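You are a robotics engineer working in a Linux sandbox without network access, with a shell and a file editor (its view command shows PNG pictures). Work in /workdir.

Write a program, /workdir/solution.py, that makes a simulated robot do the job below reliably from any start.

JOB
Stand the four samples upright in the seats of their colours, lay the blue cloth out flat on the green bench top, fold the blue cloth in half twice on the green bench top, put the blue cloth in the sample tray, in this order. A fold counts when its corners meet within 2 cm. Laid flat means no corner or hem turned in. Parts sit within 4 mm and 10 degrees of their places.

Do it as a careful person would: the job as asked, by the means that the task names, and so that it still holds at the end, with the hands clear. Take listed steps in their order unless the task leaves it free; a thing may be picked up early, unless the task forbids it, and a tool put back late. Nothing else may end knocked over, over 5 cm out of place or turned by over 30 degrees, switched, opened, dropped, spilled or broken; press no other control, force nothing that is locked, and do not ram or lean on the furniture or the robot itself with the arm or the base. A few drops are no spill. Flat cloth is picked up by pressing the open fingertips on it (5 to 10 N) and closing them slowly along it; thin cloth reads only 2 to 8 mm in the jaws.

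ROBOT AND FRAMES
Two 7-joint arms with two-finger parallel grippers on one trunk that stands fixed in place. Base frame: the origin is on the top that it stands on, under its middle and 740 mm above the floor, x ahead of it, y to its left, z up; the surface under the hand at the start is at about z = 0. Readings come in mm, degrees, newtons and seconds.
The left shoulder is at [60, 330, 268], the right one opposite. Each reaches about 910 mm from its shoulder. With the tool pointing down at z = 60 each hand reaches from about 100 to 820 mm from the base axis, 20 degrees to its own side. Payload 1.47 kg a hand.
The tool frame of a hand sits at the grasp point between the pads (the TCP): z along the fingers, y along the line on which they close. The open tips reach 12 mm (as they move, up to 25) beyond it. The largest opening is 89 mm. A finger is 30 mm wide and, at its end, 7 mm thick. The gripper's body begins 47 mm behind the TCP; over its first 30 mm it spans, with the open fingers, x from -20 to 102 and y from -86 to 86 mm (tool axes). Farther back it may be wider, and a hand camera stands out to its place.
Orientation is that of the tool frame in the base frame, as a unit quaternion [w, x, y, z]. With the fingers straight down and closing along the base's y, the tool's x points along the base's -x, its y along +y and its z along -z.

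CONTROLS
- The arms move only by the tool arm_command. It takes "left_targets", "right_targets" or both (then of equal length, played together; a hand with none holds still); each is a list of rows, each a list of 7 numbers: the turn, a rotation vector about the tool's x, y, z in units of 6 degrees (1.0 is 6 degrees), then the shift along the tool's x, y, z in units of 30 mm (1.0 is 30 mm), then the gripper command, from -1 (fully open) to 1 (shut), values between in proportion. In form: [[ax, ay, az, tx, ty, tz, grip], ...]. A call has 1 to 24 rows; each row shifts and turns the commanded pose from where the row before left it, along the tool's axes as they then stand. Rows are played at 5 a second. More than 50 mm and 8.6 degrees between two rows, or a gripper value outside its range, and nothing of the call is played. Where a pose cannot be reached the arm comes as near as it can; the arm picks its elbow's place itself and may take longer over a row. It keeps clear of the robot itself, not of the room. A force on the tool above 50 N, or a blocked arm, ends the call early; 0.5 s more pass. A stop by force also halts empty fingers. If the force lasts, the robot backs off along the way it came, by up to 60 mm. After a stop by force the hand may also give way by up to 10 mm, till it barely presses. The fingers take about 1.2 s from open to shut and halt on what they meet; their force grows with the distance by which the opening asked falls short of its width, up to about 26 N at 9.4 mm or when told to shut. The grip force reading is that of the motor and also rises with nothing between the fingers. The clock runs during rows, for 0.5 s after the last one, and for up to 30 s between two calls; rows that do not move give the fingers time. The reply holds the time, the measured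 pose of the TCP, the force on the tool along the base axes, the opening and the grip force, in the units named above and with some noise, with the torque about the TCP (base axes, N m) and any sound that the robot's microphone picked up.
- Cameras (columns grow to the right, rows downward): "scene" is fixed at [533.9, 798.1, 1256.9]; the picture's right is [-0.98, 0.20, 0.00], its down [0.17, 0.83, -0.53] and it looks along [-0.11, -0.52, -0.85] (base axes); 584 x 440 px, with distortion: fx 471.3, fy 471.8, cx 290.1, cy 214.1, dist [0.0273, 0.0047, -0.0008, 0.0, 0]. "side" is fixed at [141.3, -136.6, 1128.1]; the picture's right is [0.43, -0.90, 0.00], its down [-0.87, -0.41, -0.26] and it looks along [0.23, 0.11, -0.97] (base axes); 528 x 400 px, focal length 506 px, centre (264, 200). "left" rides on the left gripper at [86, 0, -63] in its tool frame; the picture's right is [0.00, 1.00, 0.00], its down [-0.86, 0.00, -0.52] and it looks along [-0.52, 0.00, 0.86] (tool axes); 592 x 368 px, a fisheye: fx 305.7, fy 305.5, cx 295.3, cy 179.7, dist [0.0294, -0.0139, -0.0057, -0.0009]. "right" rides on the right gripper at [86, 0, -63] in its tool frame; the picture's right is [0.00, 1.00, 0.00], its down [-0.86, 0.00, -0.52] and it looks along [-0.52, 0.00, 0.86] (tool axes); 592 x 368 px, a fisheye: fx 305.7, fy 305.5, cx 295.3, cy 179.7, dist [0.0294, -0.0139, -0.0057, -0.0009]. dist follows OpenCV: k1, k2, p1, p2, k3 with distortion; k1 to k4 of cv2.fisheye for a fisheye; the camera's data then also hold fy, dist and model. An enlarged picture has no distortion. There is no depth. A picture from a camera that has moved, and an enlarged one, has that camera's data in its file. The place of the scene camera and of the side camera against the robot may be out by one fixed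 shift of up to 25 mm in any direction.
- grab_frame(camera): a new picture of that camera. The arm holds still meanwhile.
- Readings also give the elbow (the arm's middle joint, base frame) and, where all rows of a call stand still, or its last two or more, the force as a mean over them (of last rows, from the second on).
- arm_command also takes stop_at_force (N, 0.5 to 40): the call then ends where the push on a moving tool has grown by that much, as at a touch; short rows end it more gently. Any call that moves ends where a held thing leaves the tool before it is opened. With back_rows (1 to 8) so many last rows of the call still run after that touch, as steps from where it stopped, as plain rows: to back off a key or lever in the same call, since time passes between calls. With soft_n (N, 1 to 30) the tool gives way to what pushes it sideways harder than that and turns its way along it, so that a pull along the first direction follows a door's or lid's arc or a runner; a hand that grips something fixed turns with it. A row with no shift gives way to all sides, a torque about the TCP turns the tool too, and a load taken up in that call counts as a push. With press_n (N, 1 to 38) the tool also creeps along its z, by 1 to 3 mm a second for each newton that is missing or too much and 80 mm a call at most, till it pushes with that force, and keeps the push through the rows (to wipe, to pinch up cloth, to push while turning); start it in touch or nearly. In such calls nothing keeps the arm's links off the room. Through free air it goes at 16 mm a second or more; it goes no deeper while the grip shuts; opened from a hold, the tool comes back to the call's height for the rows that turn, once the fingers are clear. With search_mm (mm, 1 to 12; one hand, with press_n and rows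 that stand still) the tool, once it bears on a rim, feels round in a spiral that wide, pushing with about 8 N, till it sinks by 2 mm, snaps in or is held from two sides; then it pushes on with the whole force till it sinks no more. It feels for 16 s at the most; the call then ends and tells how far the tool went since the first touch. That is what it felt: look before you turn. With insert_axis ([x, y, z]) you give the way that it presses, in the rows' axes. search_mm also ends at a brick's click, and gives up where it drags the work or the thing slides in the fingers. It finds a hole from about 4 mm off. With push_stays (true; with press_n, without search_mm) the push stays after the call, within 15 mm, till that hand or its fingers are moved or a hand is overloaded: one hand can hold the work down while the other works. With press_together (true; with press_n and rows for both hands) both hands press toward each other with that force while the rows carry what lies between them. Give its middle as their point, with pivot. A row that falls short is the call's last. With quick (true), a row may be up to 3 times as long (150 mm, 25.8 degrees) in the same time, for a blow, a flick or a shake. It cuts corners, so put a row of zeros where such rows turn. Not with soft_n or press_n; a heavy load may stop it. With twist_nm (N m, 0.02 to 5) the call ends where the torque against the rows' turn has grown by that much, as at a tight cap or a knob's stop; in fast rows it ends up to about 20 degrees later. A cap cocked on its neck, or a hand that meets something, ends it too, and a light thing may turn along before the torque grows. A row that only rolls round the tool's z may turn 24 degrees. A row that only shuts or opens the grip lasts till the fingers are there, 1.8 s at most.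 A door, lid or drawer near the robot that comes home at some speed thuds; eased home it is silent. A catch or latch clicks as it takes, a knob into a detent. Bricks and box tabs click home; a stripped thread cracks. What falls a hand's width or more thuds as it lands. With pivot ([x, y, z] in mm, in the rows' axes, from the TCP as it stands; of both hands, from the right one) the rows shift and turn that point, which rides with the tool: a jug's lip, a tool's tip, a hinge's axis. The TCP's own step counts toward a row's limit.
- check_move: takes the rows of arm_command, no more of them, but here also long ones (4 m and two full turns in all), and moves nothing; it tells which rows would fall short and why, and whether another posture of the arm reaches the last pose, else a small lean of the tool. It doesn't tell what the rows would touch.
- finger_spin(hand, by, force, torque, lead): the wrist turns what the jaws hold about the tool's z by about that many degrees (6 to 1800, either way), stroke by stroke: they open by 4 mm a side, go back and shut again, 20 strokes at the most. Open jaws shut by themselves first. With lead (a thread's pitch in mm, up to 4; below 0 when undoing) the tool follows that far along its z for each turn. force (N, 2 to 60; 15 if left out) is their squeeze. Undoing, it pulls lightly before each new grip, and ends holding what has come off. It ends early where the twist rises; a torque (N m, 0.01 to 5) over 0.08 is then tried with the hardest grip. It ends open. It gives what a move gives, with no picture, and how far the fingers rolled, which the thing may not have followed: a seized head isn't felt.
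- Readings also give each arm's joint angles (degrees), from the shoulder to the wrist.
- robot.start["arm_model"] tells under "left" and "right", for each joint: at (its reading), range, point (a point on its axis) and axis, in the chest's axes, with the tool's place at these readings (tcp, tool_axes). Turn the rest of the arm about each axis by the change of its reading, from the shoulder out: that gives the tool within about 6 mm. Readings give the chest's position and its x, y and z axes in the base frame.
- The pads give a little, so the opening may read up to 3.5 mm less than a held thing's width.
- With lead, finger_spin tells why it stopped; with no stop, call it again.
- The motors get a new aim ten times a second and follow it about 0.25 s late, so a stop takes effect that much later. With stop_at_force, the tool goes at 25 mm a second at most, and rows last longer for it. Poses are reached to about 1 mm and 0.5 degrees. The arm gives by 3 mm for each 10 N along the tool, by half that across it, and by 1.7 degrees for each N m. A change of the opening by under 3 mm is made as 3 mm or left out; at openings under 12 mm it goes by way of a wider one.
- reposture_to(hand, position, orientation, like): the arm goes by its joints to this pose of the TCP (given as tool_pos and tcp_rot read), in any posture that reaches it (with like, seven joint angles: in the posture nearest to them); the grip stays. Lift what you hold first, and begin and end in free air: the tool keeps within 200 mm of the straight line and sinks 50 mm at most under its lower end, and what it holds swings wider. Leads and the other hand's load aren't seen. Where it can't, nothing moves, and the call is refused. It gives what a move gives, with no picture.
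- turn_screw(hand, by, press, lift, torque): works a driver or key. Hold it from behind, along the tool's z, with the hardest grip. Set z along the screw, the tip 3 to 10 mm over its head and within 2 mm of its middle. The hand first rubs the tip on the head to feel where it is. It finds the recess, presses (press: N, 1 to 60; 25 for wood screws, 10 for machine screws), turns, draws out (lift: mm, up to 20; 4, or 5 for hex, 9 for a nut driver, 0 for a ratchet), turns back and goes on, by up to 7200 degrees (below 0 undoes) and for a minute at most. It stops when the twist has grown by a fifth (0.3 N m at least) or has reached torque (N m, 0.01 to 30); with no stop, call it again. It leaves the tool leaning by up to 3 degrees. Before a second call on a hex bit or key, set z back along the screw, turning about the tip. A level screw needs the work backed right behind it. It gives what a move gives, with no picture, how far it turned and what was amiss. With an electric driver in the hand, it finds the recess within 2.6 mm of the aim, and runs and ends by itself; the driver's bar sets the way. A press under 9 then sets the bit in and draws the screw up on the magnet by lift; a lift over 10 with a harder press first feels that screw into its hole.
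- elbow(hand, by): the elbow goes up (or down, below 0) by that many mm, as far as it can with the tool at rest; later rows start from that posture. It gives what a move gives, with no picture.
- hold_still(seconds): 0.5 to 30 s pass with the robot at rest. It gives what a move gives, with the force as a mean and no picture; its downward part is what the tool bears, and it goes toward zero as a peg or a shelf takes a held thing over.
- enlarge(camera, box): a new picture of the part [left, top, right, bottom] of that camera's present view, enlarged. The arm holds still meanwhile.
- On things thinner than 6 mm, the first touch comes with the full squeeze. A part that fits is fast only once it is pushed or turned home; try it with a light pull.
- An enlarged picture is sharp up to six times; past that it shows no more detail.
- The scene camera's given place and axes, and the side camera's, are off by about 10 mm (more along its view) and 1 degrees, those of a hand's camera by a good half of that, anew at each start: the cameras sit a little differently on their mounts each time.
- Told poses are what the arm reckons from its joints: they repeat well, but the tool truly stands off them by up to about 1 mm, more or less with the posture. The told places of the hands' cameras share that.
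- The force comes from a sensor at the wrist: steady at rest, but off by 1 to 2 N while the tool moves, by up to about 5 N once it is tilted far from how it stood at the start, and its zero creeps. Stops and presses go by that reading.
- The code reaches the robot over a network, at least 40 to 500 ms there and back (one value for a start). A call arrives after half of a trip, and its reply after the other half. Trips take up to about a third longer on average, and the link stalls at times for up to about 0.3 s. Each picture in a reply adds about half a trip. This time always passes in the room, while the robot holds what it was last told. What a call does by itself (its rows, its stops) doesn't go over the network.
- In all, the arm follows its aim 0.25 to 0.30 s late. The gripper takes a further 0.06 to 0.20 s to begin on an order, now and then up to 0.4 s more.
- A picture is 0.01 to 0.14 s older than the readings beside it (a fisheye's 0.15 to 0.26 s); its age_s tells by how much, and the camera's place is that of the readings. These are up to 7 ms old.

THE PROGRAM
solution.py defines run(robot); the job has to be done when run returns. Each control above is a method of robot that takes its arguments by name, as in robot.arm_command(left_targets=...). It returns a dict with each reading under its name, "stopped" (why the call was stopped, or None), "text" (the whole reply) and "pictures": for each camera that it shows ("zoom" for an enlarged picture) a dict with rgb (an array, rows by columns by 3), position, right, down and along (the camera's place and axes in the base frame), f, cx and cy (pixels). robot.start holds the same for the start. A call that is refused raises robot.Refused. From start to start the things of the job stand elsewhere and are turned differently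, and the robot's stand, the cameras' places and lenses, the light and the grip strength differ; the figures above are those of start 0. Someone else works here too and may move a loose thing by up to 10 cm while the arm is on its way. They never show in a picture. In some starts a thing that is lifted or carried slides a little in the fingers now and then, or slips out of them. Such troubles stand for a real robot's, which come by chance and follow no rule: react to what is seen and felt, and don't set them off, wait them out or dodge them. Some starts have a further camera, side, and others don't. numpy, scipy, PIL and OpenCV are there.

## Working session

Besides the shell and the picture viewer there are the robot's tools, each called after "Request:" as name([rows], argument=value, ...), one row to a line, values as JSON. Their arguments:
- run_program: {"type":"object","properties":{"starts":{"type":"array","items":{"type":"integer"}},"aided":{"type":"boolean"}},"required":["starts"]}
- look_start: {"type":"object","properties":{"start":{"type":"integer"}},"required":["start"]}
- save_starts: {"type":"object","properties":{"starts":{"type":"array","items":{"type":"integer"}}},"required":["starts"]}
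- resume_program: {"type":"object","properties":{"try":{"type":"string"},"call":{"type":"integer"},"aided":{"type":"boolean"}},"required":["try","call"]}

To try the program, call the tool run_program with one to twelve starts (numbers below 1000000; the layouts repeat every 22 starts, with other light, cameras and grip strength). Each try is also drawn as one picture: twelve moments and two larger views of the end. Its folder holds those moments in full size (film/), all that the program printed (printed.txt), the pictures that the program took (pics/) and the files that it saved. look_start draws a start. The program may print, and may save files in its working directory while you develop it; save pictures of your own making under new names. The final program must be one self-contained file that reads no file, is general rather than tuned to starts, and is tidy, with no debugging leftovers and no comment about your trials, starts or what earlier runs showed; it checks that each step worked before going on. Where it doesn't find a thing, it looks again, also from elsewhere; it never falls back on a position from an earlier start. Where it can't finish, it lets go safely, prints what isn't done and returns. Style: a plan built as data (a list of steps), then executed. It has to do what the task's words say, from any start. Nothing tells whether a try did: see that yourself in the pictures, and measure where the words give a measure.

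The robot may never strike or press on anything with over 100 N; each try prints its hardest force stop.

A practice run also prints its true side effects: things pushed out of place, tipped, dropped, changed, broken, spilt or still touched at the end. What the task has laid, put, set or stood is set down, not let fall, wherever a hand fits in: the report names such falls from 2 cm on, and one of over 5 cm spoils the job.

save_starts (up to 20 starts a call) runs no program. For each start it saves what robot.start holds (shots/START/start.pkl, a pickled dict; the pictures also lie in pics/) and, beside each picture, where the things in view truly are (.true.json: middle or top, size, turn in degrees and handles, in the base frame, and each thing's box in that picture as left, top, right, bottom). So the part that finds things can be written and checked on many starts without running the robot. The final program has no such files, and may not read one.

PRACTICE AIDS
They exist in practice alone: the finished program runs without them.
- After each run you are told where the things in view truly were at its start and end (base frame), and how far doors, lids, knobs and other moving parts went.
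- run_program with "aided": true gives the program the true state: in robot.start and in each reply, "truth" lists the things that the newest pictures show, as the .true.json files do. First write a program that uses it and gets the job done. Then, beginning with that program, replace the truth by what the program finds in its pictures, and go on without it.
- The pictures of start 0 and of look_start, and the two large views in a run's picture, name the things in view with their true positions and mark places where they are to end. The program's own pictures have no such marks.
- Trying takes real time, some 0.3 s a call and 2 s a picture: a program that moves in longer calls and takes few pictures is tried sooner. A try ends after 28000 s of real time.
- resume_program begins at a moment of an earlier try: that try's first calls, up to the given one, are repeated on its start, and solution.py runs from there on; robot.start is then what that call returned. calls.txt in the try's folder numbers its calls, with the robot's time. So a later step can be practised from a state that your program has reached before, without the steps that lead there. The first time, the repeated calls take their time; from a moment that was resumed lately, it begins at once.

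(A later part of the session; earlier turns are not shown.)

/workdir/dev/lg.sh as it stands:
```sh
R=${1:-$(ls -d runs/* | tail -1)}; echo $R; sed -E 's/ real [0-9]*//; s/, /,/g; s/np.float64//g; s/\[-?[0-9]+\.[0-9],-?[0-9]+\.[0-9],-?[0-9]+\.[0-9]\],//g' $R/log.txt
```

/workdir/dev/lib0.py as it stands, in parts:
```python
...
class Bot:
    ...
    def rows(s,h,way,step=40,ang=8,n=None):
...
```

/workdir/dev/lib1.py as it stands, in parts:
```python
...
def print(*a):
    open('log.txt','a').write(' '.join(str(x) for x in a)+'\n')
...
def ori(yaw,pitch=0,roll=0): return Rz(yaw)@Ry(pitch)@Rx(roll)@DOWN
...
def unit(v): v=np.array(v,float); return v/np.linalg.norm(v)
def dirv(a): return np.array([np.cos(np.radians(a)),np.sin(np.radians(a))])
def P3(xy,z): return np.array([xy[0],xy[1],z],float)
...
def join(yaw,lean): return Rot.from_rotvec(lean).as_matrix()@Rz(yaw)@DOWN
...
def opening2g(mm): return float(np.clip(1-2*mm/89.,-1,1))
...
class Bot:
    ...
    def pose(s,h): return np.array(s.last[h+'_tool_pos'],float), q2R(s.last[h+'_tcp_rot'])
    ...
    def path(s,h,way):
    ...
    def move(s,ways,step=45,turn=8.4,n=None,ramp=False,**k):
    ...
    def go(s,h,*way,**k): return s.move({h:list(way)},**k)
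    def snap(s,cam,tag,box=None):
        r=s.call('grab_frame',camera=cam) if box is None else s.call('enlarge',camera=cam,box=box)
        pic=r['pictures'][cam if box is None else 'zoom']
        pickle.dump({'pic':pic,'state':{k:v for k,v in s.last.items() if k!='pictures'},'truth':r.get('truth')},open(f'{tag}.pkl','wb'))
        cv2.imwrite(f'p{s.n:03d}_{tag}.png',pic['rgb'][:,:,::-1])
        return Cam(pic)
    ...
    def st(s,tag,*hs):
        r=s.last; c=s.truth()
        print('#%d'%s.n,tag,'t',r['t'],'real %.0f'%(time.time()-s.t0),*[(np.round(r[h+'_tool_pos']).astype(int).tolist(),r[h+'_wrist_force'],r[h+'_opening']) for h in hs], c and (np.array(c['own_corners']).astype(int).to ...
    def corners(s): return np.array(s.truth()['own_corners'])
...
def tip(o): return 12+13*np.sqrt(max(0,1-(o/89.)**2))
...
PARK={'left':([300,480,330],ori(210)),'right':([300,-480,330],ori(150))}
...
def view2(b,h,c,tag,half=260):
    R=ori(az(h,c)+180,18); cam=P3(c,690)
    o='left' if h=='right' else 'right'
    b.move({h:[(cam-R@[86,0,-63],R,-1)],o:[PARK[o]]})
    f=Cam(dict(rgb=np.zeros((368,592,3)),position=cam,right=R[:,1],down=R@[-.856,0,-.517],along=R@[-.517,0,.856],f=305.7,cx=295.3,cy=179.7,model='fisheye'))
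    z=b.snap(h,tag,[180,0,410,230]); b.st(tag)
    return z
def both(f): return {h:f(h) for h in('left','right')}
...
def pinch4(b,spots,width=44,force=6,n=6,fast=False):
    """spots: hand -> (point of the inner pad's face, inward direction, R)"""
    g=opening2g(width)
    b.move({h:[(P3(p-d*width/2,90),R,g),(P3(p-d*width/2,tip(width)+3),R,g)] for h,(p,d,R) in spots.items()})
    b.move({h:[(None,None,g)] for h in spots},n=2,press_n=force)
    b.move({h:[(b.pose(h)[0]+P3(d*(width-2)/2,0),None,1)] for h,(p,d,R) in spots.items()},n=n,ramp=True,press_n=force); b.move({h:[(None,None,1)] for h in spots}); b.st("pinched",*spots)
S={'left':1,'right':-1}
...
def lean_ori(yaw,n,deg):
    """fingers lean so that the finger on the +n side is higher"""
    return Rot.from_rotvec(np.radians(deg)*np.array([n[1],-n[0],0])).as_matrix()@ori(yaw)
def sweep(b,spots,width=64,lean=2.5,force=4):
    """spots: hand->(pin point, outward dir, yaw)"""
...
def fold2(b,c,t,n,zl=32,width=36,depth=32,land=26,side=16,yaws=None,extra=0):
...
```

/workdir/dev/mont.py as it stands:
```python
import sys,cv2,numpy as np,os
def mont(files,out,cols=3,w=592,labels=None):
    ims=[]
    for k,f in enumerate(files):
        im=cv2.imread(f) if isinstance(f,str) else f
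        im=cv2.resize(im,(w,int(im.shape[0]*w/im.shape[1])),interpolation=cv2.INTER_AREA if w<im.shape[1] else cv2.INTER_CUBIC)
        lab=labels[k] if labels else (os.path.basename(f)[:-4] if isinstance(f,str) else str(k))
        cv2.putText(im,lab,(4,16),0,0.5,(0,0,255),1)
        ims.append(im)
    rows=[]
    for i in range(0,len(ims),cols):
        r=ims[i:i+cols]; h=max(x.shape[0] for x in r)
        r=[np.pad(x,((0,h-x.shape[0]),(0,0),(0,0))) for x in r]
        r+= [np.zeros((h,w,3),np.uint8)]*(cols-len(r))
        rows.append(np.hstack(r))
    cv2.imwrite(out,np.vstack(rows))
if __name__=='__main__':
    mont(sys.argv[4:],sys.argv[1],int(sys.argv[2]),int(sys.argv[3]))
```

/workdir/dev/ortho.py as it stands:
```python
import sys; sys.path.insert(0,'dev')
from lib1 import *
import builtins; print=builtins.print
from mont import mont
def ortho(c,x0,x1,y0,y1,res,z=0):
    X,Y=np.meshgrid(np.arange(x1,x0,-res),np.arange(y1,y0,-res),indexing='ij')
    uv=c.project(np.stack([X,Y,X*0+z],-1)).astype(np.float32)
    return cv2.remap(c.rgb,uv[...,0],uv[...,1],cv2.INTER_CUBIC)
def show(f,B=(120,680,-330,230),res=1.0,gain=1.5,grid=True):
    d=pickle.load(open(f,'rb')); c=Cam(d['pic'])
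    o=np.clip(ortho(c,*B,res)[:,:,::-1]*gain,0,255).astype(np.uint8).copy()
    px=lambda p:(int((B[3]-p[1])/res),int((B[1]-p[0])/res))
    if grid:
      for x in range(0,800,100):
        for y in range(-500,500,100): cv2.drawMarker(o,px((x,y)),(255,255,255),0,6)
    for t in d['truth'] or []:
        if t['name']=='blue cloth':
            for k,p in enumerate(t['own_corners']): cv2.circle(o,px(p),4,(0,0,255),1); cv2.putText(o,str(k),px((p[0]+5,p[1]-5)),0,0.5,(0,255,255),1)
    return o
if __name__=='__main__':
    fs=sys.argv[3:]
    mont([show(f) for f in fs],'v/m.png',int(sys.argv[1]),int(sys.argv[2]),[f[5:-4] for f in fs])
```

```bash
cd /workdir; sh dev/lg.sh; R=$(ls -d runs/* | tail -1); python dev/ortho.py 1 560 $R/v2.pkl; python dev/mont.py v/m.png 4 400 $R/p*_fa.png $R/p*_fc.png $R/p*_fe.png v/m.png $R/p*_fb.png $R/p*_fd.png $R/p*_ff.png; tail -1 $R/calls.txt
```

```text
runs/018_start0
#4 pinched t 125.7 ([224,138,26],6.8) ([222,-138,27],2.4) ([[222,-147,10],[226,138,13],[581,143,1],[573,-166,12]],0.91,14.0)
#5 f0.50 t 128.9 ([391,134,181],1.6) ([386,-147,182],2.4) ([[386,-157,166],[391,130,165],[581,143,1],[574,-166,12]],0.55,169.0)
#6 f0.85 t 131.2 ([502,130,133],1.6) ([500,-149,133],2.4) ([[500,-159,118],[502,126,117],[581,143,1],[574,-165,12]],0.47,121.0)
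#7 f0.98 t 132.9 ([547,129,56],1.6) ([544,-150,55],2.4) ([[545,-160,40],[547,125,40],[581,143,1],[574,-165,12]],0.47,42.0)
#8 f1.00 t 133.9 ([553,127,33],1.6) ([549,-151,32],2.4) ([[549,-161,17],[553,124,17],[592,140,1],[571,-166,13]],0.48,21.0)
#12 opened t 137.0 ([558,128,76],23.6) ([556,-152,77],23.6) ([[578,-171,9],[592,125,2],[591,141,1],[577,-166,5]],0.49,17.0)
#16 pinned t 140.2 ([524,132,29],0.0) ([522,-155,30],0.0) ([[578,-171,9],[592,125,2],[591,141,1],[577,-166,5]],0.49,17.0)
#17 swept t 142.4 ([556,131,24],64.0) ([553,-155,24],64.0) ([[579,-171,3],[594,128,1],[591,141,1],[577,-167,2]],0.49,16.0)
#18 up t 143.4 ([555,133,112],63.6) ([553,-155,113],63.6) ([[579,-171,3],[594,128,1],[591,141,1],[577,-167,2]],0.49,16.0)
#22 v2 t 147.3 ([[579,-171,3],[594,128,1],[591,141,1],[577,-167,2]],0.49,16.0)
74 147.4 s enlarge
```

View /workdir/v/m.png

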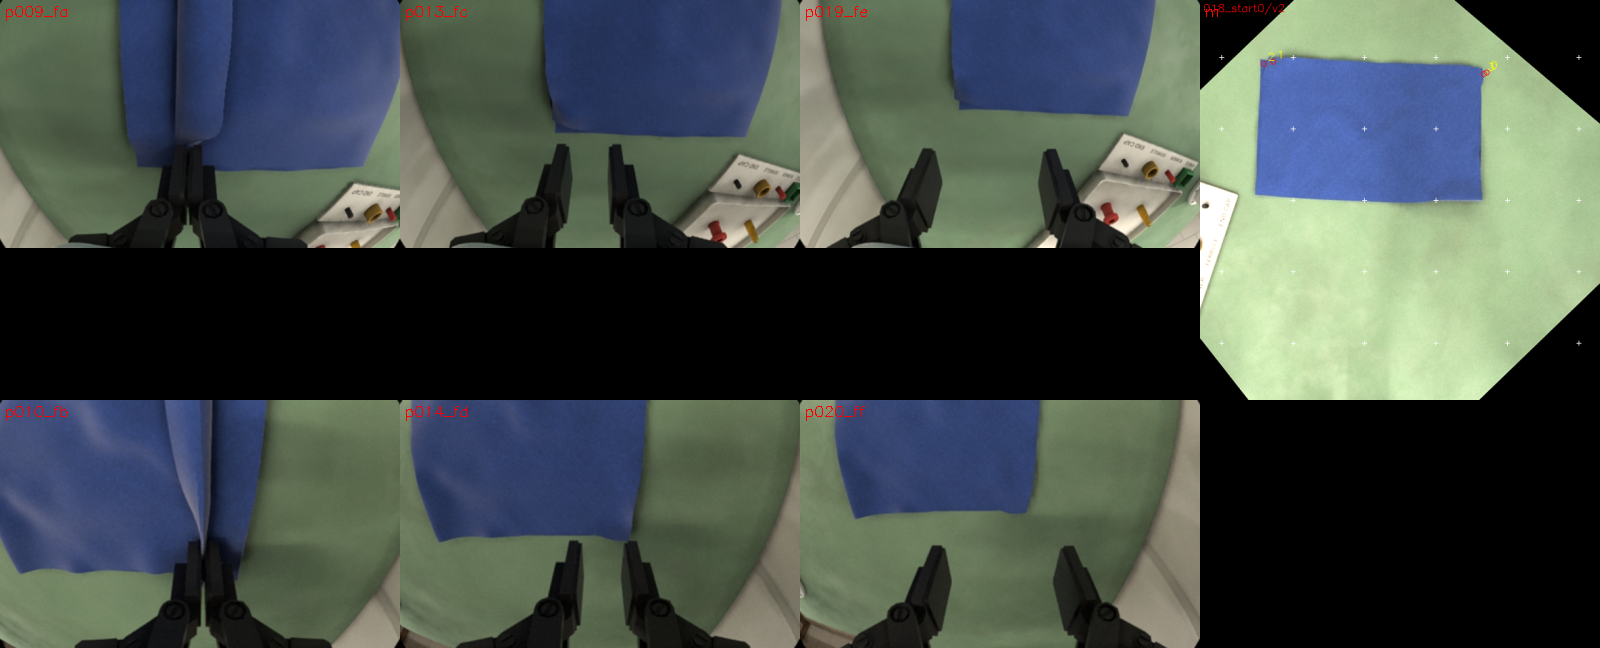

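```bash
cd /workdir && cat >> dev/lib1.py <<'E'
def probe(b,ways):
    paths={h:b.path(h,w) for h,w in ways.items()}; rows={h:[] for h in ways}
    for h,P in paths.items():
        for a,c in zip(P,P[1:]):
            Ra=join(a[3],a[4:7]); Rb=join(c[3],c[4:7])
            rows[h].append([*map(float,Rot.from_matrix(Ra.T@Rb).as_rotvec(degrees=True)/6),*map(float,Ra.T@(c[:3]-a[:3])/30),-1.])
    try: return b.r.check_move(**{h+'_targets':rows[h] for h in rows})['text']
    except b.r.Refused as e: return 'refused '+str(e)
E
cat > dev/e15.py <<'E'
def run(robot):
    b=Bot(robot)
    b.move({'left':[([330,200,200],ori(180))],'right':[([300,-150,200],ori(0))]}); b.st('p','left','right')
    for gap,L in((160,125),(125,160)):
      for cx in (290,380,480):
        for th in (0,20,40):
            u=dirv(th); v=dirv(th+90); c=np.array([cx,-30])
            W={'left':[],'right':[]}
            for s,z in((1,120),(1,26),(0.6,130),(0,170),(-0.6,130),(-1,30)):
                W['left'].append((P3(c+u*gap/2+v*L*s,z),ori(180+th))); W['right'].append((P3(c-u*gap/2+v*L*s,z),ori(th)))
            print(gap,cx,th,probe(b,W).replace('\n',' ')[:330])
E
cat dev/lib1.py dev/e15.py > solution.py
```

```text
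(no output)
```

Request:
resume_program(try="runs/018_start0", call=74, aided=true)

```text
start 0: the program ran to its end; ended at 154 s after 19 calls; force stops 0; side effects: none; picture: runs/019_start0/film.png
truly, at the start (base frame, mm): green handle middle [409.0, 406.0, 30.0], turned -18.0 degrees; red runner middle [374.0, 317.0, 20.0], turned -18.0 degrees; brass ferrule middle [287.0, 341.0, 27.0], turned -18.0 degrees; black end cap middle [322.0, 429.0, 16.0], turned -18.0 degrees; blue cloth middle [226.0, -231.0, 23.0], its own corners [[221.0, -230.0, 1.0], [271.0, -331.0, 24.0], [280.0, -272.0, 63.0], [128.0, -118.0, 2.0]], 22% lying open; green bench top top [345.0, 95.0, 0.0], turned -90.0 degrees; sample tray top [352.0, 393.0, 4.0], turned -18.0 degrees; sample tray middle [343.0, 365.0, 14.0], turned -18.0 degrees
truly, at the end (base frame, mm): green handle middle [409.0, 406.0, 30.0], turned -18.0 degrees; red runner middle [374.0, 317.0, 20.0], turned -18.0 degrees; brass ferrule middle [287.0, 341.0, 27.0], turned -18.0 degrees; black end cap middle [322.0, 429.0, 16.0], turned -18.0 degrees; blue cloth middle [493.0, -14.0, 2.0], its own corners [[579.0, -171.0, 3.0], [594.0, 128.0, 1.0], [591.0, 141.0, 1.0], [577.0, -167.0, 2.0]], 49% lying open; green bench top top [345.0, 95.0, 0.0], turned -90.0 degrees; sample tray top [352.0, 393.0, 4.0], turned -18.0 degrees; sample tray middle [343.0, 365.0, 14.0], turned -18.0 degrees
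```

```bash
cd /workdir; sh dev/lg.sh
```

```text
runs/019_start0
#1 p t 152.7 ([329,201,199],63.6) ([301,-151,200],88.8) ([[579,-171,3],[594,128,1],[591,141,1],[577,-167,2]],0.49,16.0)
160 290 0 left hand would fall short: row 6 (row 6: joint 1 at its end (1 is at the shoulder); short by 63.0 mm and 0.0 degrees; no clear posture reaches the last pose from here; it does with the tool turned by [0.0,15.0,0.0] degrees about the base axes)
160 290 20 every row is in reach
160 290 40 every row is in reach
160 380 0 every row is in reach
160 380 20 every row is in reach
160 380 40 every row is in reach
160 480 0 every row is in reach
160 480 20 every row is in reach
160 480 40 every row is in reach
125 290 0 right hand would fall short: row 1 (row 1: the arm would meet the other arm; short by 12.0 mm and 0.0 degrees; another posture of the arm reaches the last pose)
125 290 20 every row is in reach
125 290 40 every row is in reach
125 380 0 left hand would fall short: row 5,6 (row 5: joint 1 at its end (1 is at the shoulder); short by 15.0 mm and 0.0 degrees; another posture of the arm reaches the last pose)
125 380 20 left hand would fall short: row 6 (row 6: joint 1 at its end (1 is at the shoulder); short by 101.0 mm and 0.0 degrees; another posture of the arm reaches the last pose)
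125 380 40 every row is in reach
125 480 0 left hand would fall short: row 5,6 (row 5: joint 1 at its end (1 is at the shoulder); short by 58.0 mm and 0.0 degrees; another posture of the arm reaches the last pose)
125 480 20 every row is in reach
125 480 40 every row is in reach
```

```bash
cd /workdir && cat > dev/e16.py <<'E'
def run(robot):
    b=Bot(robot)
    b.move({'left':[([450,200,200],ori(180))],'right':[([300,-50,200],ori(0))]}); b.st('p','left','right')
    fold2(b,{'left':np.array([592.,136]),'right':np.array([398.,148])},{'left':np.array([578.,-169]),'right':np.array([390.,-169])},unit([-0.05,-1]),width=44,depth=40,land=34,yaws={'left':177,'right':-3},zl=35)
    view2(b,'right',[390,-10],'v2')
E
cat dev/lib1.py dev/e16.py > solution.py
```

```text
(no output)
```

Request:
resume_program(try="runs/018_start0", call=74, aided=true)

```text
start 0: the program ran to its end; ended at 182 s after 23 calls; force stops 0; side effects: none; picture: runs/020_start0/film.png
truly, at the start (base frame, mm): green handle middle [409.0, 406.0, 30.0], turned -18.0 degrees; red runner middle [374.0, 317.0, 20.0], turned -18.0 degrees; brass ferrule middle [287.0, 341.0, 27.0], turned -18.0 degrees; black end cap middle [322.0, 429.0, 16.0], turned -18.0 degrees; blue cloth middle [226.0, -231.0, 23.0], its own corners [[221.0, -230.0, 1.0], [271.0, -331.0, 24.0], [280.0, -272.0, 63.0], [128.0, -118.0, 2.0]], 22% lying open; green bench top top [345.0, 95.0, 0.0], turned -90.0 degrees; sample tray top [352.0, 393.0, 4.0], turned -18.0 degrees; sample tray middle [343.0, 365.0, 14.0], turned -18.0 degrees
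truly, at the end (base frame, mm): green handle middle [409.0, 406.0, 30.0], turned -18.0 degrees; red runner middle [374.0, 317.0, 20.0], turned -18.0 degrees; brass ferrule middle [287.0, 341.0, 27.0], turned -18.0 degrees; black end cap middle [322.0, 429.0, 16.0], turned -18.0 degrees; blue cloth middle [487.0, -110.0, 6.0], its own corners [[585.0, -168.0, 2.0], [595.0, -166.0, 13.0], [521.0, -61.0, 35.0], [584.0, -164.0, 1.0]], 24% lying open; green bench top top [345.0, 95.0, 0.0], turned -90.0 degrees; sample tray top [352.0, 393.0, 4.0], turned -18.0 degrees; sample tray middle [343.0, 365.0, 14.0], turned -18.0 degrees
```

```bash
cd /workdir; sh dev/lg.sh; R=$(ls -d runs/* | tail -1); python dev/ortho.py 1 560 $R/v2.pkl; python dev/mont.py v/m.png 4 400 $R/p*_fa.png $R/p*_fc.png $R/p*_fe.png v/m.png $R/p*_fb.png $R/p*_fd.png $R/p*_ff.png; tail -1 $R/calls.txt
```

```text
runs/020_start0
#1 p t 152.6 ([450,200,198],63.6) ([301,-52,199],88.8) ([[579,-171,3],[594,128,1],[591,141,1],[577,-167,2]],0.49,16.0)
#5 pinched t 160.1 ([576,97,28],10.4) ([413,110,27],4.0) ([[577,-171,3],[593,100,10],[591,103,0],[577,-167,3]],0.45,19.0)
#6 f0.50 t 162.4 ([568,-19,134],10.0) ([407,-15,134],3.6) ([[578,-171,3],[584,-16,111],[514,63,15],[577,-167,2]],0.31,127.0)
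#7 f0.85 t 164.4 ([566,-100,102],10.0) ([404,-98,103],3.6) ([[578,-171,3],[581,-97,80],[511,13,20],[577,-167,2]],0.25,95.0)
#8 f0.98 t 166.0 ([566,-132,48],10.0) ([404,-131,47],3.6) ([[578,-171,3],[582,-128,25],[522,-5,27],[577,-167,2]],0.24,39.0)
#9 f1.00 t 167.0 ([565,-134,34],10.0) ([402,-136,35],3.6) ([[577,-171,2],[581,-131,11],[525,-16,21],[577,-167,1]],0.24,39.0)
#13 opened t 170.6 ([565,-141,79],24.0) ([402,-142,80],24.4) ([[577,-171,2],[578,-157,23],[527,-14,20],[577,-167,1]],0.25,37.0)
#17 pinned t 173.8 ([570,-107,30],0.0) ([399,-107,29],0.0) ([[577,-171,2],[578,-157,23],[527,-14,20],[577,-167,1]],0.25,37.0)
#18 swept t 176.0 ([571,-139,25],64.8) ([398,-139,26],63.6) ([[585,-167,2],[594,-165,12],[519,-63,36],[584,-163,1]],0.24,38.0)
#19 up t 177.0 ([569,-139,112],64.4) ([398,-139,117],63.6) ([[585,-168,2],[595,-166,13],[521,-61,35],[584,-164,1]],0.24,36.0)
#23 v2 t 182.4 ([[585,-168,2],[595,-166,13],[521,-61,35],[584,-164,1]],0.24,36.0)
97 182.4 s enlarge
```

View /workdir/v/m.png

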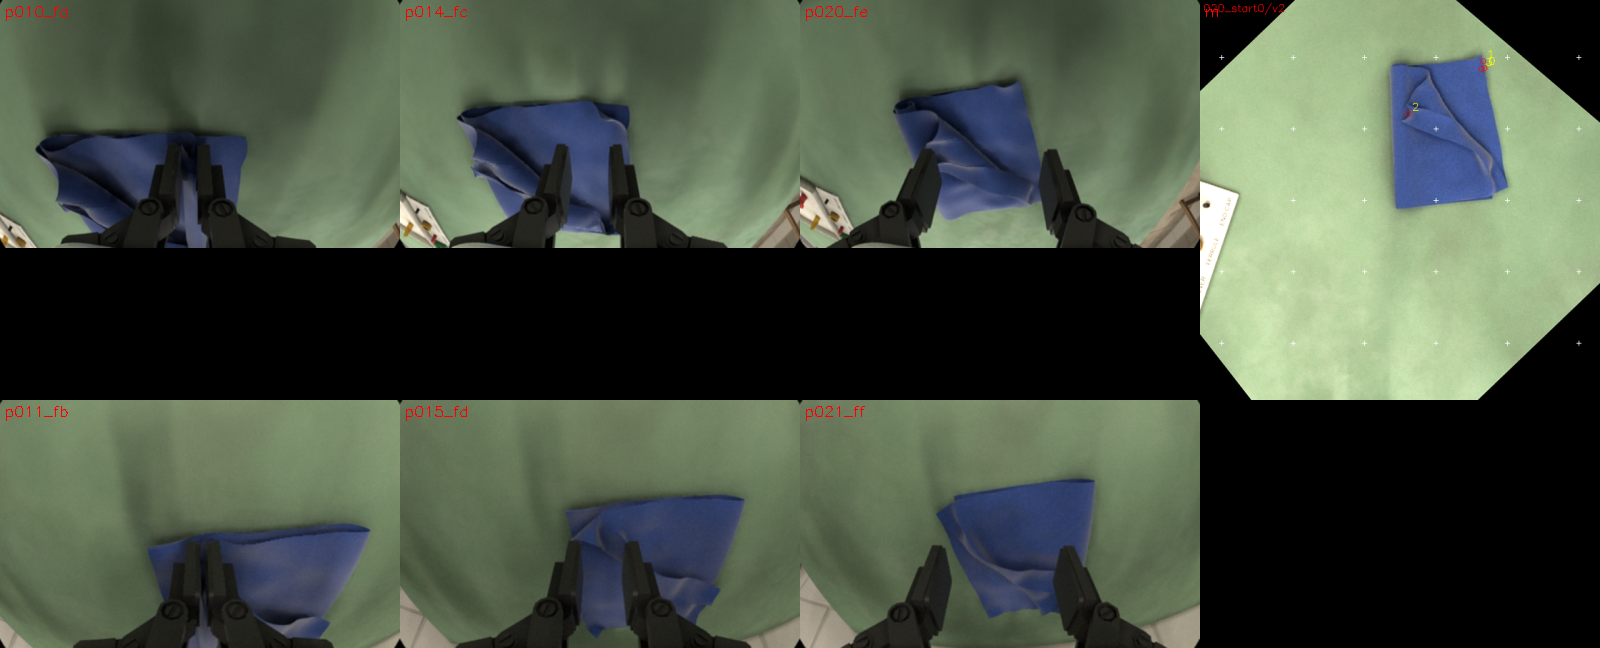

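```bash
cd /workdir && cat > dev/e17.py <<'E'
def run(robot):
    b=Bot(robot); h='left'
    b.move({'left':[([450,200,200],ori(180))],'right':[PARK['right']]})
    n=unit([-0.05,-1]); p=np.array([576.,138])+40*n; R=ori(177); w=44; box=[245,175,345,275]
    g=opening2g(w)
    b.go(h,(P3(p-n*w/2,90),R,g),(P3(p-n*w/2,tip(w)+3),R,g))
    b.go(h,(None,None,g),n=2,press_n=6); b.snap(h,'z44',box)
    for o in (34,24,15,0):
        b.go(h,(b.pose(h)[0]+P3(n*(w-max(o,2))/2,0),None,opening2g(o)),n=2,ramp=True,press_n=6); w=o; b.st('o%d'%o,h); b.snap(h,'z%02d'%o,box)
    b.go(h,(b.pose(h)[0]+[0,0,12],None)); b.st('lift',h); b.snap(h,'zl',box)
    b.go(h,(b.pose(h)[0]+[0,-15,25],None)); b.st('lift',h); b.snap(h,'zm',box)
E
cat dev/lib1.py dev/e17.py > solution.py
```

```text
(no output)
```

Request:
resume_program(try="runs/018_start0", call=74, aided=true)

```text
start 0: the program ran to its end; ended at 162 s after 16 calls; force stops 0; side effects: sm cloth is still touched; picture: runs/021_start0/film.png
truly, at the start (base frame, mm): green handle middle [409.0, 406.0, 30.0], turned -18.0 degrees; red runner middle [374.0, 317.0, 20.0], turned -18.0 degrees; brass ferrule middle [287.0, 341.0, 27.0], turned -18.0 degrees; black end cap middle [322.0, 429.0, 16.0], turned -18.0 degrees; blue cloth middle [226.0, -231.0, 23.0], its own corners [[221.0, -230.0, 1.0], [271.0, -331.0, 24.0], [280.0, -272.0, 63.0], [128.0, -118.0, 2.0]], 22% lying open; green bench top top [345.0, 95.0, 0.0], turned -90.0 degrees; sample tray top [352.0, 393.0, 4.0], turned -18.0 degrees; sample tray middle [343.0, 365.0, 14.0], turned -18.0 degrees
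truly, at the end (base frame, mm): green handle middle [409.0, 406.0, 30.0], turned -18.0 degrees; red runner middle [374.0, 317.0, 20.0], turned -18.0 degrees; brass ferrule middle [287.0, 341.0, 27.0], turned -18.0 degrees; black end cap middle [322.0, 429.0, 16.0], turned -18.0 degrees; blue cloth middle [494.0, -16.0, 4.0], its own corners [[579.0, -171.0, 3.0], [589.0, 85.0, 36.0], [592.0, 139.0, 1.0], [577.0, -167.0, 2.0]], 49% lying open; green bench top top [345.0, 95.0, 0.0], turned -90.0 degrees; sample tray top [352.0, 393.0, 4.0], turned -18.0 degrees; sample tray middle [343.0, 365.0, 14.0], turned -18.0 degrees
```

```bash
cd /workdir; sh dev/lg.sh; R=$(ls -d runs/* | tail -1); python - <<E
import sys,glob,cv2,numpy as np; sys.path.insert(0,'dev')
from mont import mont
fs=sorted(glob.glob('$R/p*_z*.png'))
mont([np.clip(255*(cv2.imread(f)/160.)**0.7,0,255).astype(np.uint8) for f in fs],'v/m.png',4,400,[f[-7:-4] for f in fs])
E
```

```text
runs/021_start0
#5 o34 t 155.4 ([576,115,27],34.4) ([[579,-171,3],[591,130,1],[591,135,0],[577,-167,2]],0.49,16.0)
#7 o24 t 156.6 ([576,110,28],21.6) ([[579,-171,3],[589,119,1],[591,134,1],[577,-167,2]],0.49,16.0)
#9 o15 t 157.7 ([576,106,27],15.2) ([[579,-171,3],[589,113,1],[590,138,1],[577,-167,2]],0.49,16.0)
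#11 o0 t 158.9 ([576,101,27],4.0) ([[579,-171,3],[589,102,2],[590,138,1],[577,-167,2]],0.49,17.0)
#13 lift t 161.2 ([574,100,36],2.4) ([[579,-171,3],[589,100,10],[591,139,1],[577,-167,2]],0.49,25.0)
#15 lift t 162.3 ([575,85,61],2.4) ([[579,-171,3],[589,85,36],[592,139,1],[577,-167,2]],0.49,51.0)
```

View /workdir/v/m.png

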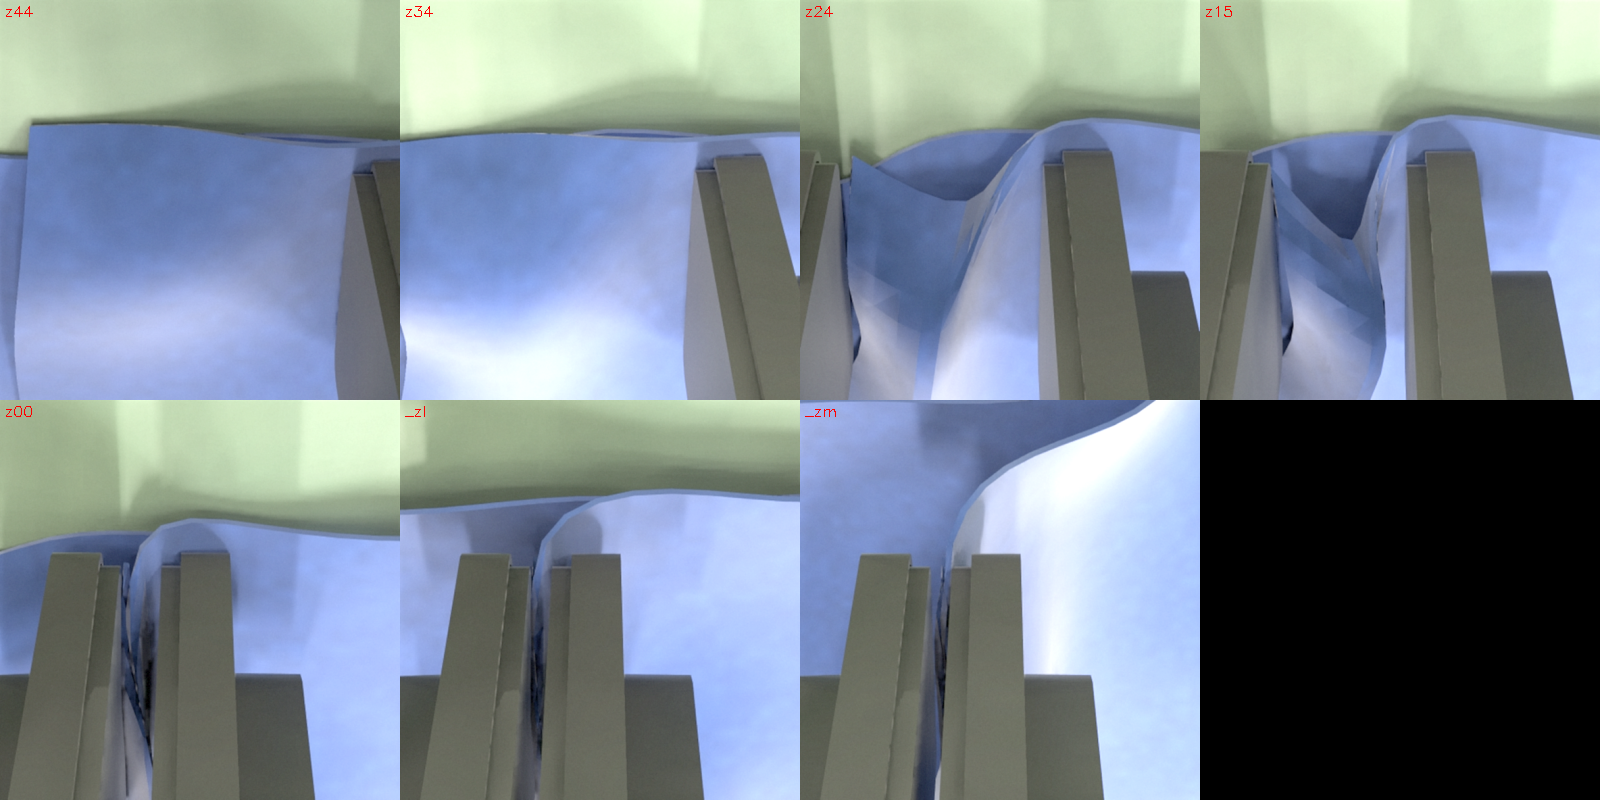

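```bash
cd /workdir && cat > dev/e18.py <<'E'
def run(robot):
    b=Bot(robot); K={'left':(1,2),'right':(0,3)}
    for edge,w,force in ((12,36,6),(12,44,6),(12,30,6),(18,40,6),(12,40,10),(12,52,6),(8,36,9),(14,36,4)):
        C=b.corners()[:,:2]; sp={}; n={}
        for h in K:
            n[h]=np.array([0.,-S[h]]); c=C[list(K[h])]
            p=np.array([c[:,0].min()-15,S[h]*(S[h]*c[:,1]).min()])+(edge+w)*n[h]
            sp[h]=(p,n[h],ori(180))
        pinch4(b,sp,width=w,force=force)
        b.move(both(lambda h:[(b.pose(h)[0]+P3(n[h]*15,50),None)]),step=15); b.st('LIFT %d %d %d'%(edge,w,force),'left','right')
        b.move(both(lambda h:[(b.pose(h)[0]+P3(-n[h]*(15+w*0.7),-46),None)]),step=15)
        b.move(both(lambda h:[(None,None,opening2g(40)),(b.pose(h)[0]+[0,0,50],None)]),n=3); b.st('rel')
E
cat dev/lib1.py dev/e18.py > solution.py
```

```text
(no output)
```

Request:
resume_program(try="runs/018_start0", call=74, aided=true)

```text
start 0: the program ran to its end; ended at 242 s after 56 calls; force stops 1, the hardest at 56 N; side effects: none; picture: runs/022_start0/film.png
truly, at the start (base frame, mm): green handle middle [409.0, 406.0, 30.0], turned -18.0 degrees; red runner middle [374.0, 317.0, 20.0], turned -18.0 degrees; brass ferrule middle [287.0, 341.0, 27.0], turned -18.0 degrees; black end cap middle [322.0, 429.0, 16.0], turned -18.0 degrees; blue cloth middle [226.0, -231.0, 23.0], its own corners [[221.0, -230.0, 1.0], [271.0, -331.0, 24.0], [280.0, -272.0, 63.0], [128.0, -118.0, 2.0]], 22% lying open; green bench top top [345.0, 95.0, 0.0], turned -90.0 degrees; sample tray top [352.0, 393.0, 4.0], turned -18.0 degrees; sample tray middle [343.0, 365.0, 14.0], turned -18.0 degrees
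truly, at the end (base frame, mm): green handle middle [409.0, 406.0, 30.0], turned -18.0 degrees; red runner middle [374.0, 317.0, 20.0], turned -18.0 degrees; brass ferrule middle [287.0, 341.0, 27.0], turned -18.0 degrees; black end cap middle [322.0, 429.0, 16.0], turned -18.0 degrees; blue cloth middle [526.0, -9.0, 6.0], its own corners [[602.0, -133.0, 2.0], [601.0, 88.0, 2.0], [635.0, 83.0, 1.0], [605.0, -140.0, 2.0]], 40% lying open; green bench top top [345.0, 95.0, 0.0], turned -90.0 degrees; sample tray top [352.0, 393.0, 4.0], turned -18.0 degrees; sample tray middle [343.0, 365.0, 14.0], turned -18.0 degrees
```

```bash
cd /workdir; sh dev/lg.sh
```

```text
runs/022_start0
#4 pinched t 154.7 ([575,80,28],2.4) ([564,-122,27],2.8) ([[581,-140,1],[596,101,2],[590,133,3],[581,-152,1]],0.48,26.0)
#5 LIFT 12 36 6 t 156.1 ([573,65,74],1.6) ([563,-106,74],2.0) ([[580,-118,36],[581,84,27],[598,137,1],[578,-159,10]],0.47,67.0)
  short by 12 left [14.1,33.6,11.5,106.0,-8.2,40.9,29.0]
  short by 10 right [-40.4,69.7,77.2,108.0,-73.7,71.0,62.1]
  short by 11 left [13.5,28.4,11.5,105.1,-7.4,47.5,28.2]
  short by 8 right [-41.9,65.7,81.6,107.1,-68.7,75.5,60.5]
#7 rel t 162.2 ([[580,-160,2],[588,128,2],[600,137,1],[580,-165,1]],0.48,22.0)
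#11 pinched t 167.8 ([575,75,28],10.4) ([566,-106,27],2.4) ([[583,-122,1],[592,92,2],[601,104,1],[583,-132,2]],0.43,29.0)
#12 LIFT 12 44 6 t 169.2 ([573,59,74],10.4) ([564,-90,73],2.4) ([[581,-97,32],[586,64,29],[604,115,1],[584,-140,12]],0.43,69.0)
  short by 15 left [14.5,33.6,11.3,106.3,-7.8,40.4,28.6]
  short by 11 right [-38.1,69.1,76.1,106.3,-72.2,70.2,62.1]
  short by 14 left [13.9,28.0,11.0,105.8,-6.9,46.6,28.5]
  short by 10 right [-39.3,64.9,80.4,105.3,-67.5,75.4,61.1]
#14 rel t 175.0 ([[585,-150,3],[570,100,4],[604,115,1],[587,-154,2]],0.45,28.0)
#18 pinched t 179.8 ([556,60,30],4.8) ([571,-110,26],2.0) ([[588,-125,1],[575,100,2],[607,102,1],[590,-145,2]],0.43,25.0)
#19 LIFT 12 30 6 t 181.2 ([554,45,74],1.6) ([570,-94,74],2.0) ([[586,-98,34],[582,46,12],[608,94,1],[585,-152,10]],0.42,63.0)
#21 rel t 186.2 ([[585,-158,2],[565,73,2],[607,106,1],[582,-171,2]],0.45,23.0)
#25 pinched t 191.3 ([551,17,27],2.0) ([569,-101,28],2.8) ([[585,-117,2],[572,70,2],[609,103,1],[586,-131,2]],0.41,30.0)
#26 LIFT 18 40 6 t 192.7 ([552,8,72],2.0) ([570,-91,72],2.8) ([[587,-105,38],[577,60,1],[610,104,1],[596,-100,21]],0.38,67.0)
  short by 25 left [21.0,34.4,11.7,104.7,-8.4,40.5,35.3]
  short by 22 right [-35.7,66.8,74.2,105.2,-69.6,68.1,62.2]
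  short by 50 left [21.1,34.5,11.9,104.6,-8.0,40.3,35.0]
  short by 50 right [-35.4,66.6,74.1,105.3,-69.3,67.5,62.4]
#28 rel t 197.6 ([[586,-144,5],[579,67,2],[610,107,1],[592,-148,5]],0.44,31.0)
  short by 22 left [19.4,36.5,9.9,101.5,-8.6,42.5,33.7]
  short by 19 right [-33.3,65.1,71.3,102.3,-68.9,69.9,61.1]
#32 pinched t 203.2 ([572,38,27],2.4) ([577,-112,27],2.0) ([[581,-113,15],[587,38,1],[608,102,1],[587,-157,7]],0.42,28.0)
#33 LIFT 12 40 10 t 204.6 ([569,22,71],2.4) ([575,-98,70],2.0) ([[579,-100,57],[593,23,40],[611,100,1],[589,-157,8]],0.42,65.0)
#35 rel t 209.8 ([[585,-142,14],[594,78,3],[609,119,1],[594,-153,6]],0.44,25.0)
#39 pinched t 214.9 ([584,22,28],2.8) ([573,-85,27],3.6) ([[588,-103,1],[595,64,7],[623,85,1],[597,-115,2]],0.38,34.0)
stopped stopped in row 4 (left hand): the arm was blocked (hand on the other arm); the commanded pose is now the measured one
#40 LIFT 12 52 6 t 216.1 ([584,22,40],3.2) ([575,-85,40],4.0) ([[590,-101,7],[589,68,6],[622,97,1],[598,-112,1]],0.39,42.0)
stopped stopped in row 5 (right hand): the force on the tool passed its limit at 56 N (the readings are from after the stop); the commanded pose is now the measured one
  short by 8 left [18.3,33.6,12.2,98.4,-5.4,45.5,30.4]
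#42 rel t 220.3 ([[595,-129,2],[596,93,5],[617,128,1],[602,-142,4]],0.43,31.0)
#46 pinched t 225.1 ([582,46,27],3.2) ([582,-84,26],2.8) ([[597,-100,1],[602,62,3],[630,120,1],[605,-132,4]],0.43,30.0)
#47 LIFT 8 36 9 t 226.5 ([580,35,71],2.8) ([581,-73,70],2.8) ([[596,-86,34],[600,46,35],[640,89,1],[604,-139,4]],0.41,64.0)
#49 rel t 231.0 ([[596,-145,2],[608,91,5],[634,97,1],[607,-139,2]],0.41,36.0)
#53 pinched t 236.3 ([594,44,28],10.4) ([582,-90,27],2.4) ([[601,-106,2],[606,64,2],[631,83,1],[604,-127,2]],0.38,37.0)
#54 LIFT 14 36 4 t 237.8 ([594,27,77],9.6) ([580,-75,74],2.4) ([[600,-88,40],[601,40,37],[644,60,1],[603,-134,5]],0.39,69.0)
#56 rel t 241.9 ([[602,-133,2],[601,88,2],[635,83,1],[605,-140,2]],0.4,39.0)
```

```bash
cd /workdir && cat >> dev/lib1.py <<'E'
def pinch6(b,spots,width=44,force=6,n=6,lean=(3,3)):
    """spots: hand -> (point of the inner pad's face, inward direction, yaw)"""
    g=opening2g(width)
    def at(p,d,y,o,l,z):
        R=lean_ori(y,d,l); return P3(p-d*o/2,z)-R[:,2]*tip(o),R
    b.move({h:[(*at(p,d,y,width,lean[0],60),g),(*at(p,d,y,width,lean[0],6),g)] for h,(p,d,y) in spots.items()})
    b.move({h:[(None,None,g)] for h in spots},n=3,press_n=force)
    W={}
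    for h,(p,d,y) in spots.items():
        q=b.pose(h)[0]; W[h]=[]
        for f in np.linspace(0,1,n+1)[1:]:
            o=width*(1-f); l=lean[0]+(lean[1]-lean[0])*f*f; a,R=at(p,d,y,max(o,2),l,0)
            W[h].append((P3(a,q[2]),R,opening2g(o)))
    b.move(W,n=1,press_n=force); b.move({h:[(None,None,1)] for h in spots}); b.st("pinched",*spots)
E
cat > dev/e19.py <<'E'
def run(robot):
    b=Bot(robot); K={'left':(1,2),'right':(0,3)}
    print(lean_ori(180,np.array([0,1.]),5)[:,1:].round(2).tolist())
    for gap,dep,lean,force in ((8,40,(3,6),8),(8,40,(5,5),8),(8,48,(3,6),8),(8,34,(3,6),8),(8,40,(2,2),12),(8,40,(4,10),8)):
        C=b.corners()[:,:2]; sp={}; n={}
        for h in K:
            n[h]=np.array([0.,-S[h]]); c=C[list(K[h])]
            p=np.array([c[:,0].min()-13,S[h]*(S[h]*c[:,1]).max()])+dep*n[h]
            sp[h]=(p,n[h],180)
        if sp['left'][0][1]-sp['right'][0][1]<190: break
        pinch6(b,sp,width=dep+gap,force=force,lean=lean)
        b.move(both(lambda h:[(b.pose(h)[0]+P3(-n[h]*3,45),ori(180))]),step=15); b.st('LIFT %d %d %s %d'%(gap,dep,lean,force),'left','right')
        b.move(both(lambda h:[(P3(sp[h][0]-n[h]*8,34),None)]),step=15)
        b.move(both(lambda h:[(b.pose(h)[0]-P3(n[h]*25,0),None,opening2g(50)),(b.pose(h)[0]-P3(n[h]*25,-50),None)]),n=3,ramp=True); b.st('rel')
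E
cat dev/lib1.py dev/e19.py > solution.py
```

```text
(no output)
```

Request:
resume_program(try="runs/018_start0", call=74, aided=true)

```text
start 0: the program ran to its end; ended at 213 s after 42 calls; force stops 0; side effects: none; picture: runs/023_start0/film.png
truly, at the start (base frame, mm): green handle middle [409.0, 406.0, 30.0], turned -18.0 degrees; red runner middle [374.0, 317.0, 20.0], turned -18.0 degrees; brass ferrule middle [287.0, 341.0, 27.0], turned -18.0 degrees; black end cap middle [322.0, 429.0, 16.0], turned -18.0 degrees; blue cloth middle [226.0, -231.0, 23.0], its own corners [[221.0, -230.0, 1.0], [271.0, -331.0, 24.0], [280.0, -272.0, 63.0], [128.0, -118.0, 2.0]], 22% lying open; green bench top top [345.0, 95.0, 0.0], turned -90.0 degrees; sample tray top [352.0, 393.0, 4.0], turned -18.0 degrees; sample tray middle [343.0, 365.0, 14.0], turned -18.0 degrees
truly, at the end (base frame, mm): green handle middle [409.0, 406.0, 30.0], turned -18.0 degrees; red runner middle [374.0, 317.0, 20.0], turned -18.0 degrees; brass ferrule middle [287.0, 341.0, 27.0], turned -18.0 degrees; black end cap middle [322.0, 429.0, 16.0], turned -18.0 degrees; blue cloth middle [531.0, -17.0, 3.0], its own corners [[621.0, -159.0, 12.0], [610.0, 127.0, 6.0], [605.0, 135.0, 12.0], [618.0, -147.0, 20.0]], 48% lying open; green bench top top [345.0, 95.0, 0.0], turned -90.0 degrees; sample tray top [352.0, 393.0, 4.0], turned -18.0 degrees; sample tray middle [343.0, 365.0, 14.0], turned -18.0 degrees
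```

```bash
cd /workdir; sh dev/lg.sh
```

```text
runs/023_start0
[[-0.0,0.0],[-1.0,0.09],[-0.09,-1.0]]
#4 pinched t 155.4 ([580,106,27],10.4) ([565,-134,26],3.6) ([[569,-135,17],[591,108,6],[590,108,0],[572,-135,0]],0.46,19.0)
#5 LIFT 8 40 (3,6) 8 t 156.8 ([578,108,67],10.4) ([564,-137,68],2.4) ([[567,-138,60],[590,112,47],[597,137,6],[566,-154,43]],0.46,62.0)
#7 rel t 159.8 ([[579,-167,11],[594,133,3],[597,140,3],[584,-162,6]],0.49,16.0)
#11 pinched t 165.6 ([581,103,27],12.0) ([566,-130,26],6.0) ([[576,-132,14],[592,106,7],[595,106,4],[582,-129,7]],0.45,21.0)
#12 LIFT 8 40 (5,5) 8 t 167.7 ([580,106,69],12.0) ([566,-134,68],2.4) ([[573,-135,57],[591,111,48],[599,132,10],[580,-135,48]],0.47,60.0)
#14 rel t 171.1 ([[581,-163,3],[594,133,3],[596,142,7],[587,-153,9]],0.49,22.0)
#18 pinched t 177.4 ([582,98,27],3.2) ([570,-120,26],3.6) ([[583,-119,8],[593,97,18],[594,97,11],[582,-119,14]],0.44,31.0)
#19 LIFT 8 48 (3,6) 8 t 178.8 ([580,101,68],2.4) ([568,-123,67],3.2) ([[581,-124,49],[591,101,59],[591,102,52],[581,-123,56]],0.42,72.0)
#21 rel t 181.8 ([[596,-157,5],[596,132,2],[591,141,9],[594,-151,8]],0.48,22.0)
#25 pinched t 187.5 ([580,112,27],11.2) ([582,-127,26],3.2) ([[605,-126,4],[599,116,16],[597,116,14],[599,-125,9]],0.46,26.0)
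#26 LIFT 8 34 (3,6) 8 t 188.9 ([579,114,68],11.2) ([580,-130,67],2.8) ([[603,-131,45],[597,119,58],[596,119,56],[597,-130,50]],0.44,66.0)
#28 rel t 191.9 ([[609,-151,12],[600,138,2],[594,145,7],[605,-140,19]],0.47,23.0)
#32 pinched t 197.1 ([585,109,27],11.6) ([595,-113,26],6.0) ([[612,-115,15],[603,110,18],[601,111,10],[602,-113,22]],0.44,32.0)
  short by 10 left [18.1,30.5,5.6,103.6,-4.2,47.2,25.7]
  short by 8 right [-32.5,67.6,77.1,97.0,-68.2,75.8,59.1]
#33 LIFT 8 40 (2,2) 12 t 198.5 ([580,110,64],11.6) ([592,-116,63],2.4) ([[610,-117,52],[600,115,51],[596,113,45],[599,-117,60]],0.45,68.0)
#35 rel t 201.3 ([[614,-155,14],[605,135,8],[601,138,12],[610,-143,22]],0.48,28.0)
#39 pinched t 207.1 ([588,105,27],11.6) ([598,-121,26],2.8) ([[615,-120,11],[603,108,17],[599,108,12],[610,-121,22]],0.45,31.0)
#40 LIFT 8 40 (4,10) 8 t 209.3 ([587,106,70],11.6) ([597,-124,68],2.8) ([[614,-125,54],[601,112,61],[598,112,56],[609,-124,64]],0.44,73.0)
#42 rel t 213.1 ([[621,-159,12],[610,127,6],[605,135,12],[618,-147,20]],0.48,29.0)
```

```bash
cd /workdir && cat >> dev/lib1.py <<'E'
def fold3(b,c,t,n,Y,zl=32,gap=8,depth=48,land=44,side=14,lean=(3,6),force=8,do_sweep=True):
    e=unit(c['left']-c['right'])
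    p=both(lambda h:c[h]-S[h]*side*e+depth*n)
    pinch6(b,both(lambda h:(p[h],n,Y[h])),width=depth+gap,lean=lean,force=force)
    e2=unit(t['left']-t['right']); m=(t['left']+t['right'])/2; n2=np.array([e2[1],-e2[0]]); n2*=np.sign(n2@n)
    half=np.linalg.norm(p['left']-p['right'])/2
    q=both(lambda h:m+S[h]*half*e2-land*n2)
    L=np.linalg.norm(q['left']-p['left'])/2
    for seg in (((0.1,0.25),(0.3,0.7),(0.5,0.97)),((0.62,0.94),(0.74,0.84),(0.85,0.66),(0.94,0.40),(0.985,0.18)),((1,(zl-26)/L),)):
        b.move(both(lambda h:[(P3(p[h]+(q[h]-p[h])*f,26+z*L),ori(Y[h])) for f,z in seg]),step=20); b.st('f%.2f'%seg[-1][0],'left','right')
    b.snap('left','fa'); b.snap('right','fb')
    b.move(both(lambda h:[(b.pose(h)[0]+P3(18*n2,0),None,opening2g(40))]),n=4,ramp=True); b.st('opened','left','right')
    b.move(both(lambda h:[(b.pose(h)[0]+P3(15*n2,50),None)])); b.st('lifted','left','right')
    b.snap('left','fc'); b.snap('right','fd')
    if do_sweep: sweep(b,both(lambda h:(q[h]-15*n2+S[h]*2*e2,n2,Y[h])),width=70)
    b.snap('left','fe'); b.snap('right','ff')
E
cat > dev/e16.py <<'E'
def run(robot):
    b=Bot(robot)
    b.move({'left':[([450,200,200],ori(180))],'right':[([300,-50,200],ori(0))]}); b.st('p','left','right')
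    fold3(b,{'left':np.array([592.,141]),'right':np.array([398.,148])},{'left':np.array([578.,-169]),'right':np.array([390.,-169])},unit([-0.05,-1]),{'left':177,'right':-3},zl=35)
    view2(b,'right',[390,-10],'v2')
E
cat dev/lib1.py dev/e16.py > solution.py
cat > dev/fv.sh <<'E'
sh dev/lg.sh; R=$(ls -d runs/* | tail -1); python dev/ortho.py 1 560 $R/v2.pkl; python dev/mont.py v/m.png 4 360 $R/p*_fa.png $R/p*_fc.png $R/p*_fe.png v/m.png $R/p*_fb.png $R/p*_fd.png $R/p*_ff.png; tail -1 $R/calls.txt
E
```

```text
(no output)
```

Request:
resume_program(try="runs/018_start0", call=74, aided=true)

```text
start 0: the program ran to its end; ended at 181 s after 22 calls; force stops 0; side effects: none; picture: runs/024_start0/film.png
truly, at the start (base frame, mm): green handle middle [409.0, 406.0, 30.0], turned -18.0 degrees; red runner middle [374.0, 317.0, 20.0], turned -18.0 degrees; brass ferrule middle [287.0, 341.0, 27.0], turned -18.0 degrees; black end cap middle [322.0, 429.0, 16.0], turned -18.0 degrees; blue cloth middle [226.0, -231.0, 23.0], its own corners [[221.0, -230.0, 1.0], [271.0, -331.0, 24.0], [280.0, -272.0, 63.0], [128.0, -118.0, 2.0]], 22% lying open; green bench top top [345.0, 95.0, 0.0], turned -90.0 degrees; sample tray top [352.0, 393.0, 4.0], turned -18.0 degrees; sample tray middle [343.0, 365.0, 14.0], turned -18.0 degrees
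truly, at the end (base frame, mm): green handle middle [409.0, 406.0, 30.0], turned -18.0 degrees; red runner middle [374.0, 317.0, 20.0], turned -18.0 degrees; brass ferrule middle [287.0, 341.0, 27.0], turned -18.0 degrees; black end cap middle [322.0, 429.0, 16.0], turned -18.0 degrees; blue cloth middle [495.0, -99.0, 3.0], its own corners [[579.0, -179.0, 2.0], [585.0, -179.0, 7.0], [584.0, -175.0, 13.0], [578.0, -174.0, 1.0]], 26% lying open; green bench top top [345.0, 95.0, 0.0], turned -90.0 degrees; sample tray top [352.0, 393.0, 4.0], turned -18.0 degrees; sample tray middle [343.0, 365.0, 14.0], turned -18.0 degrees
```

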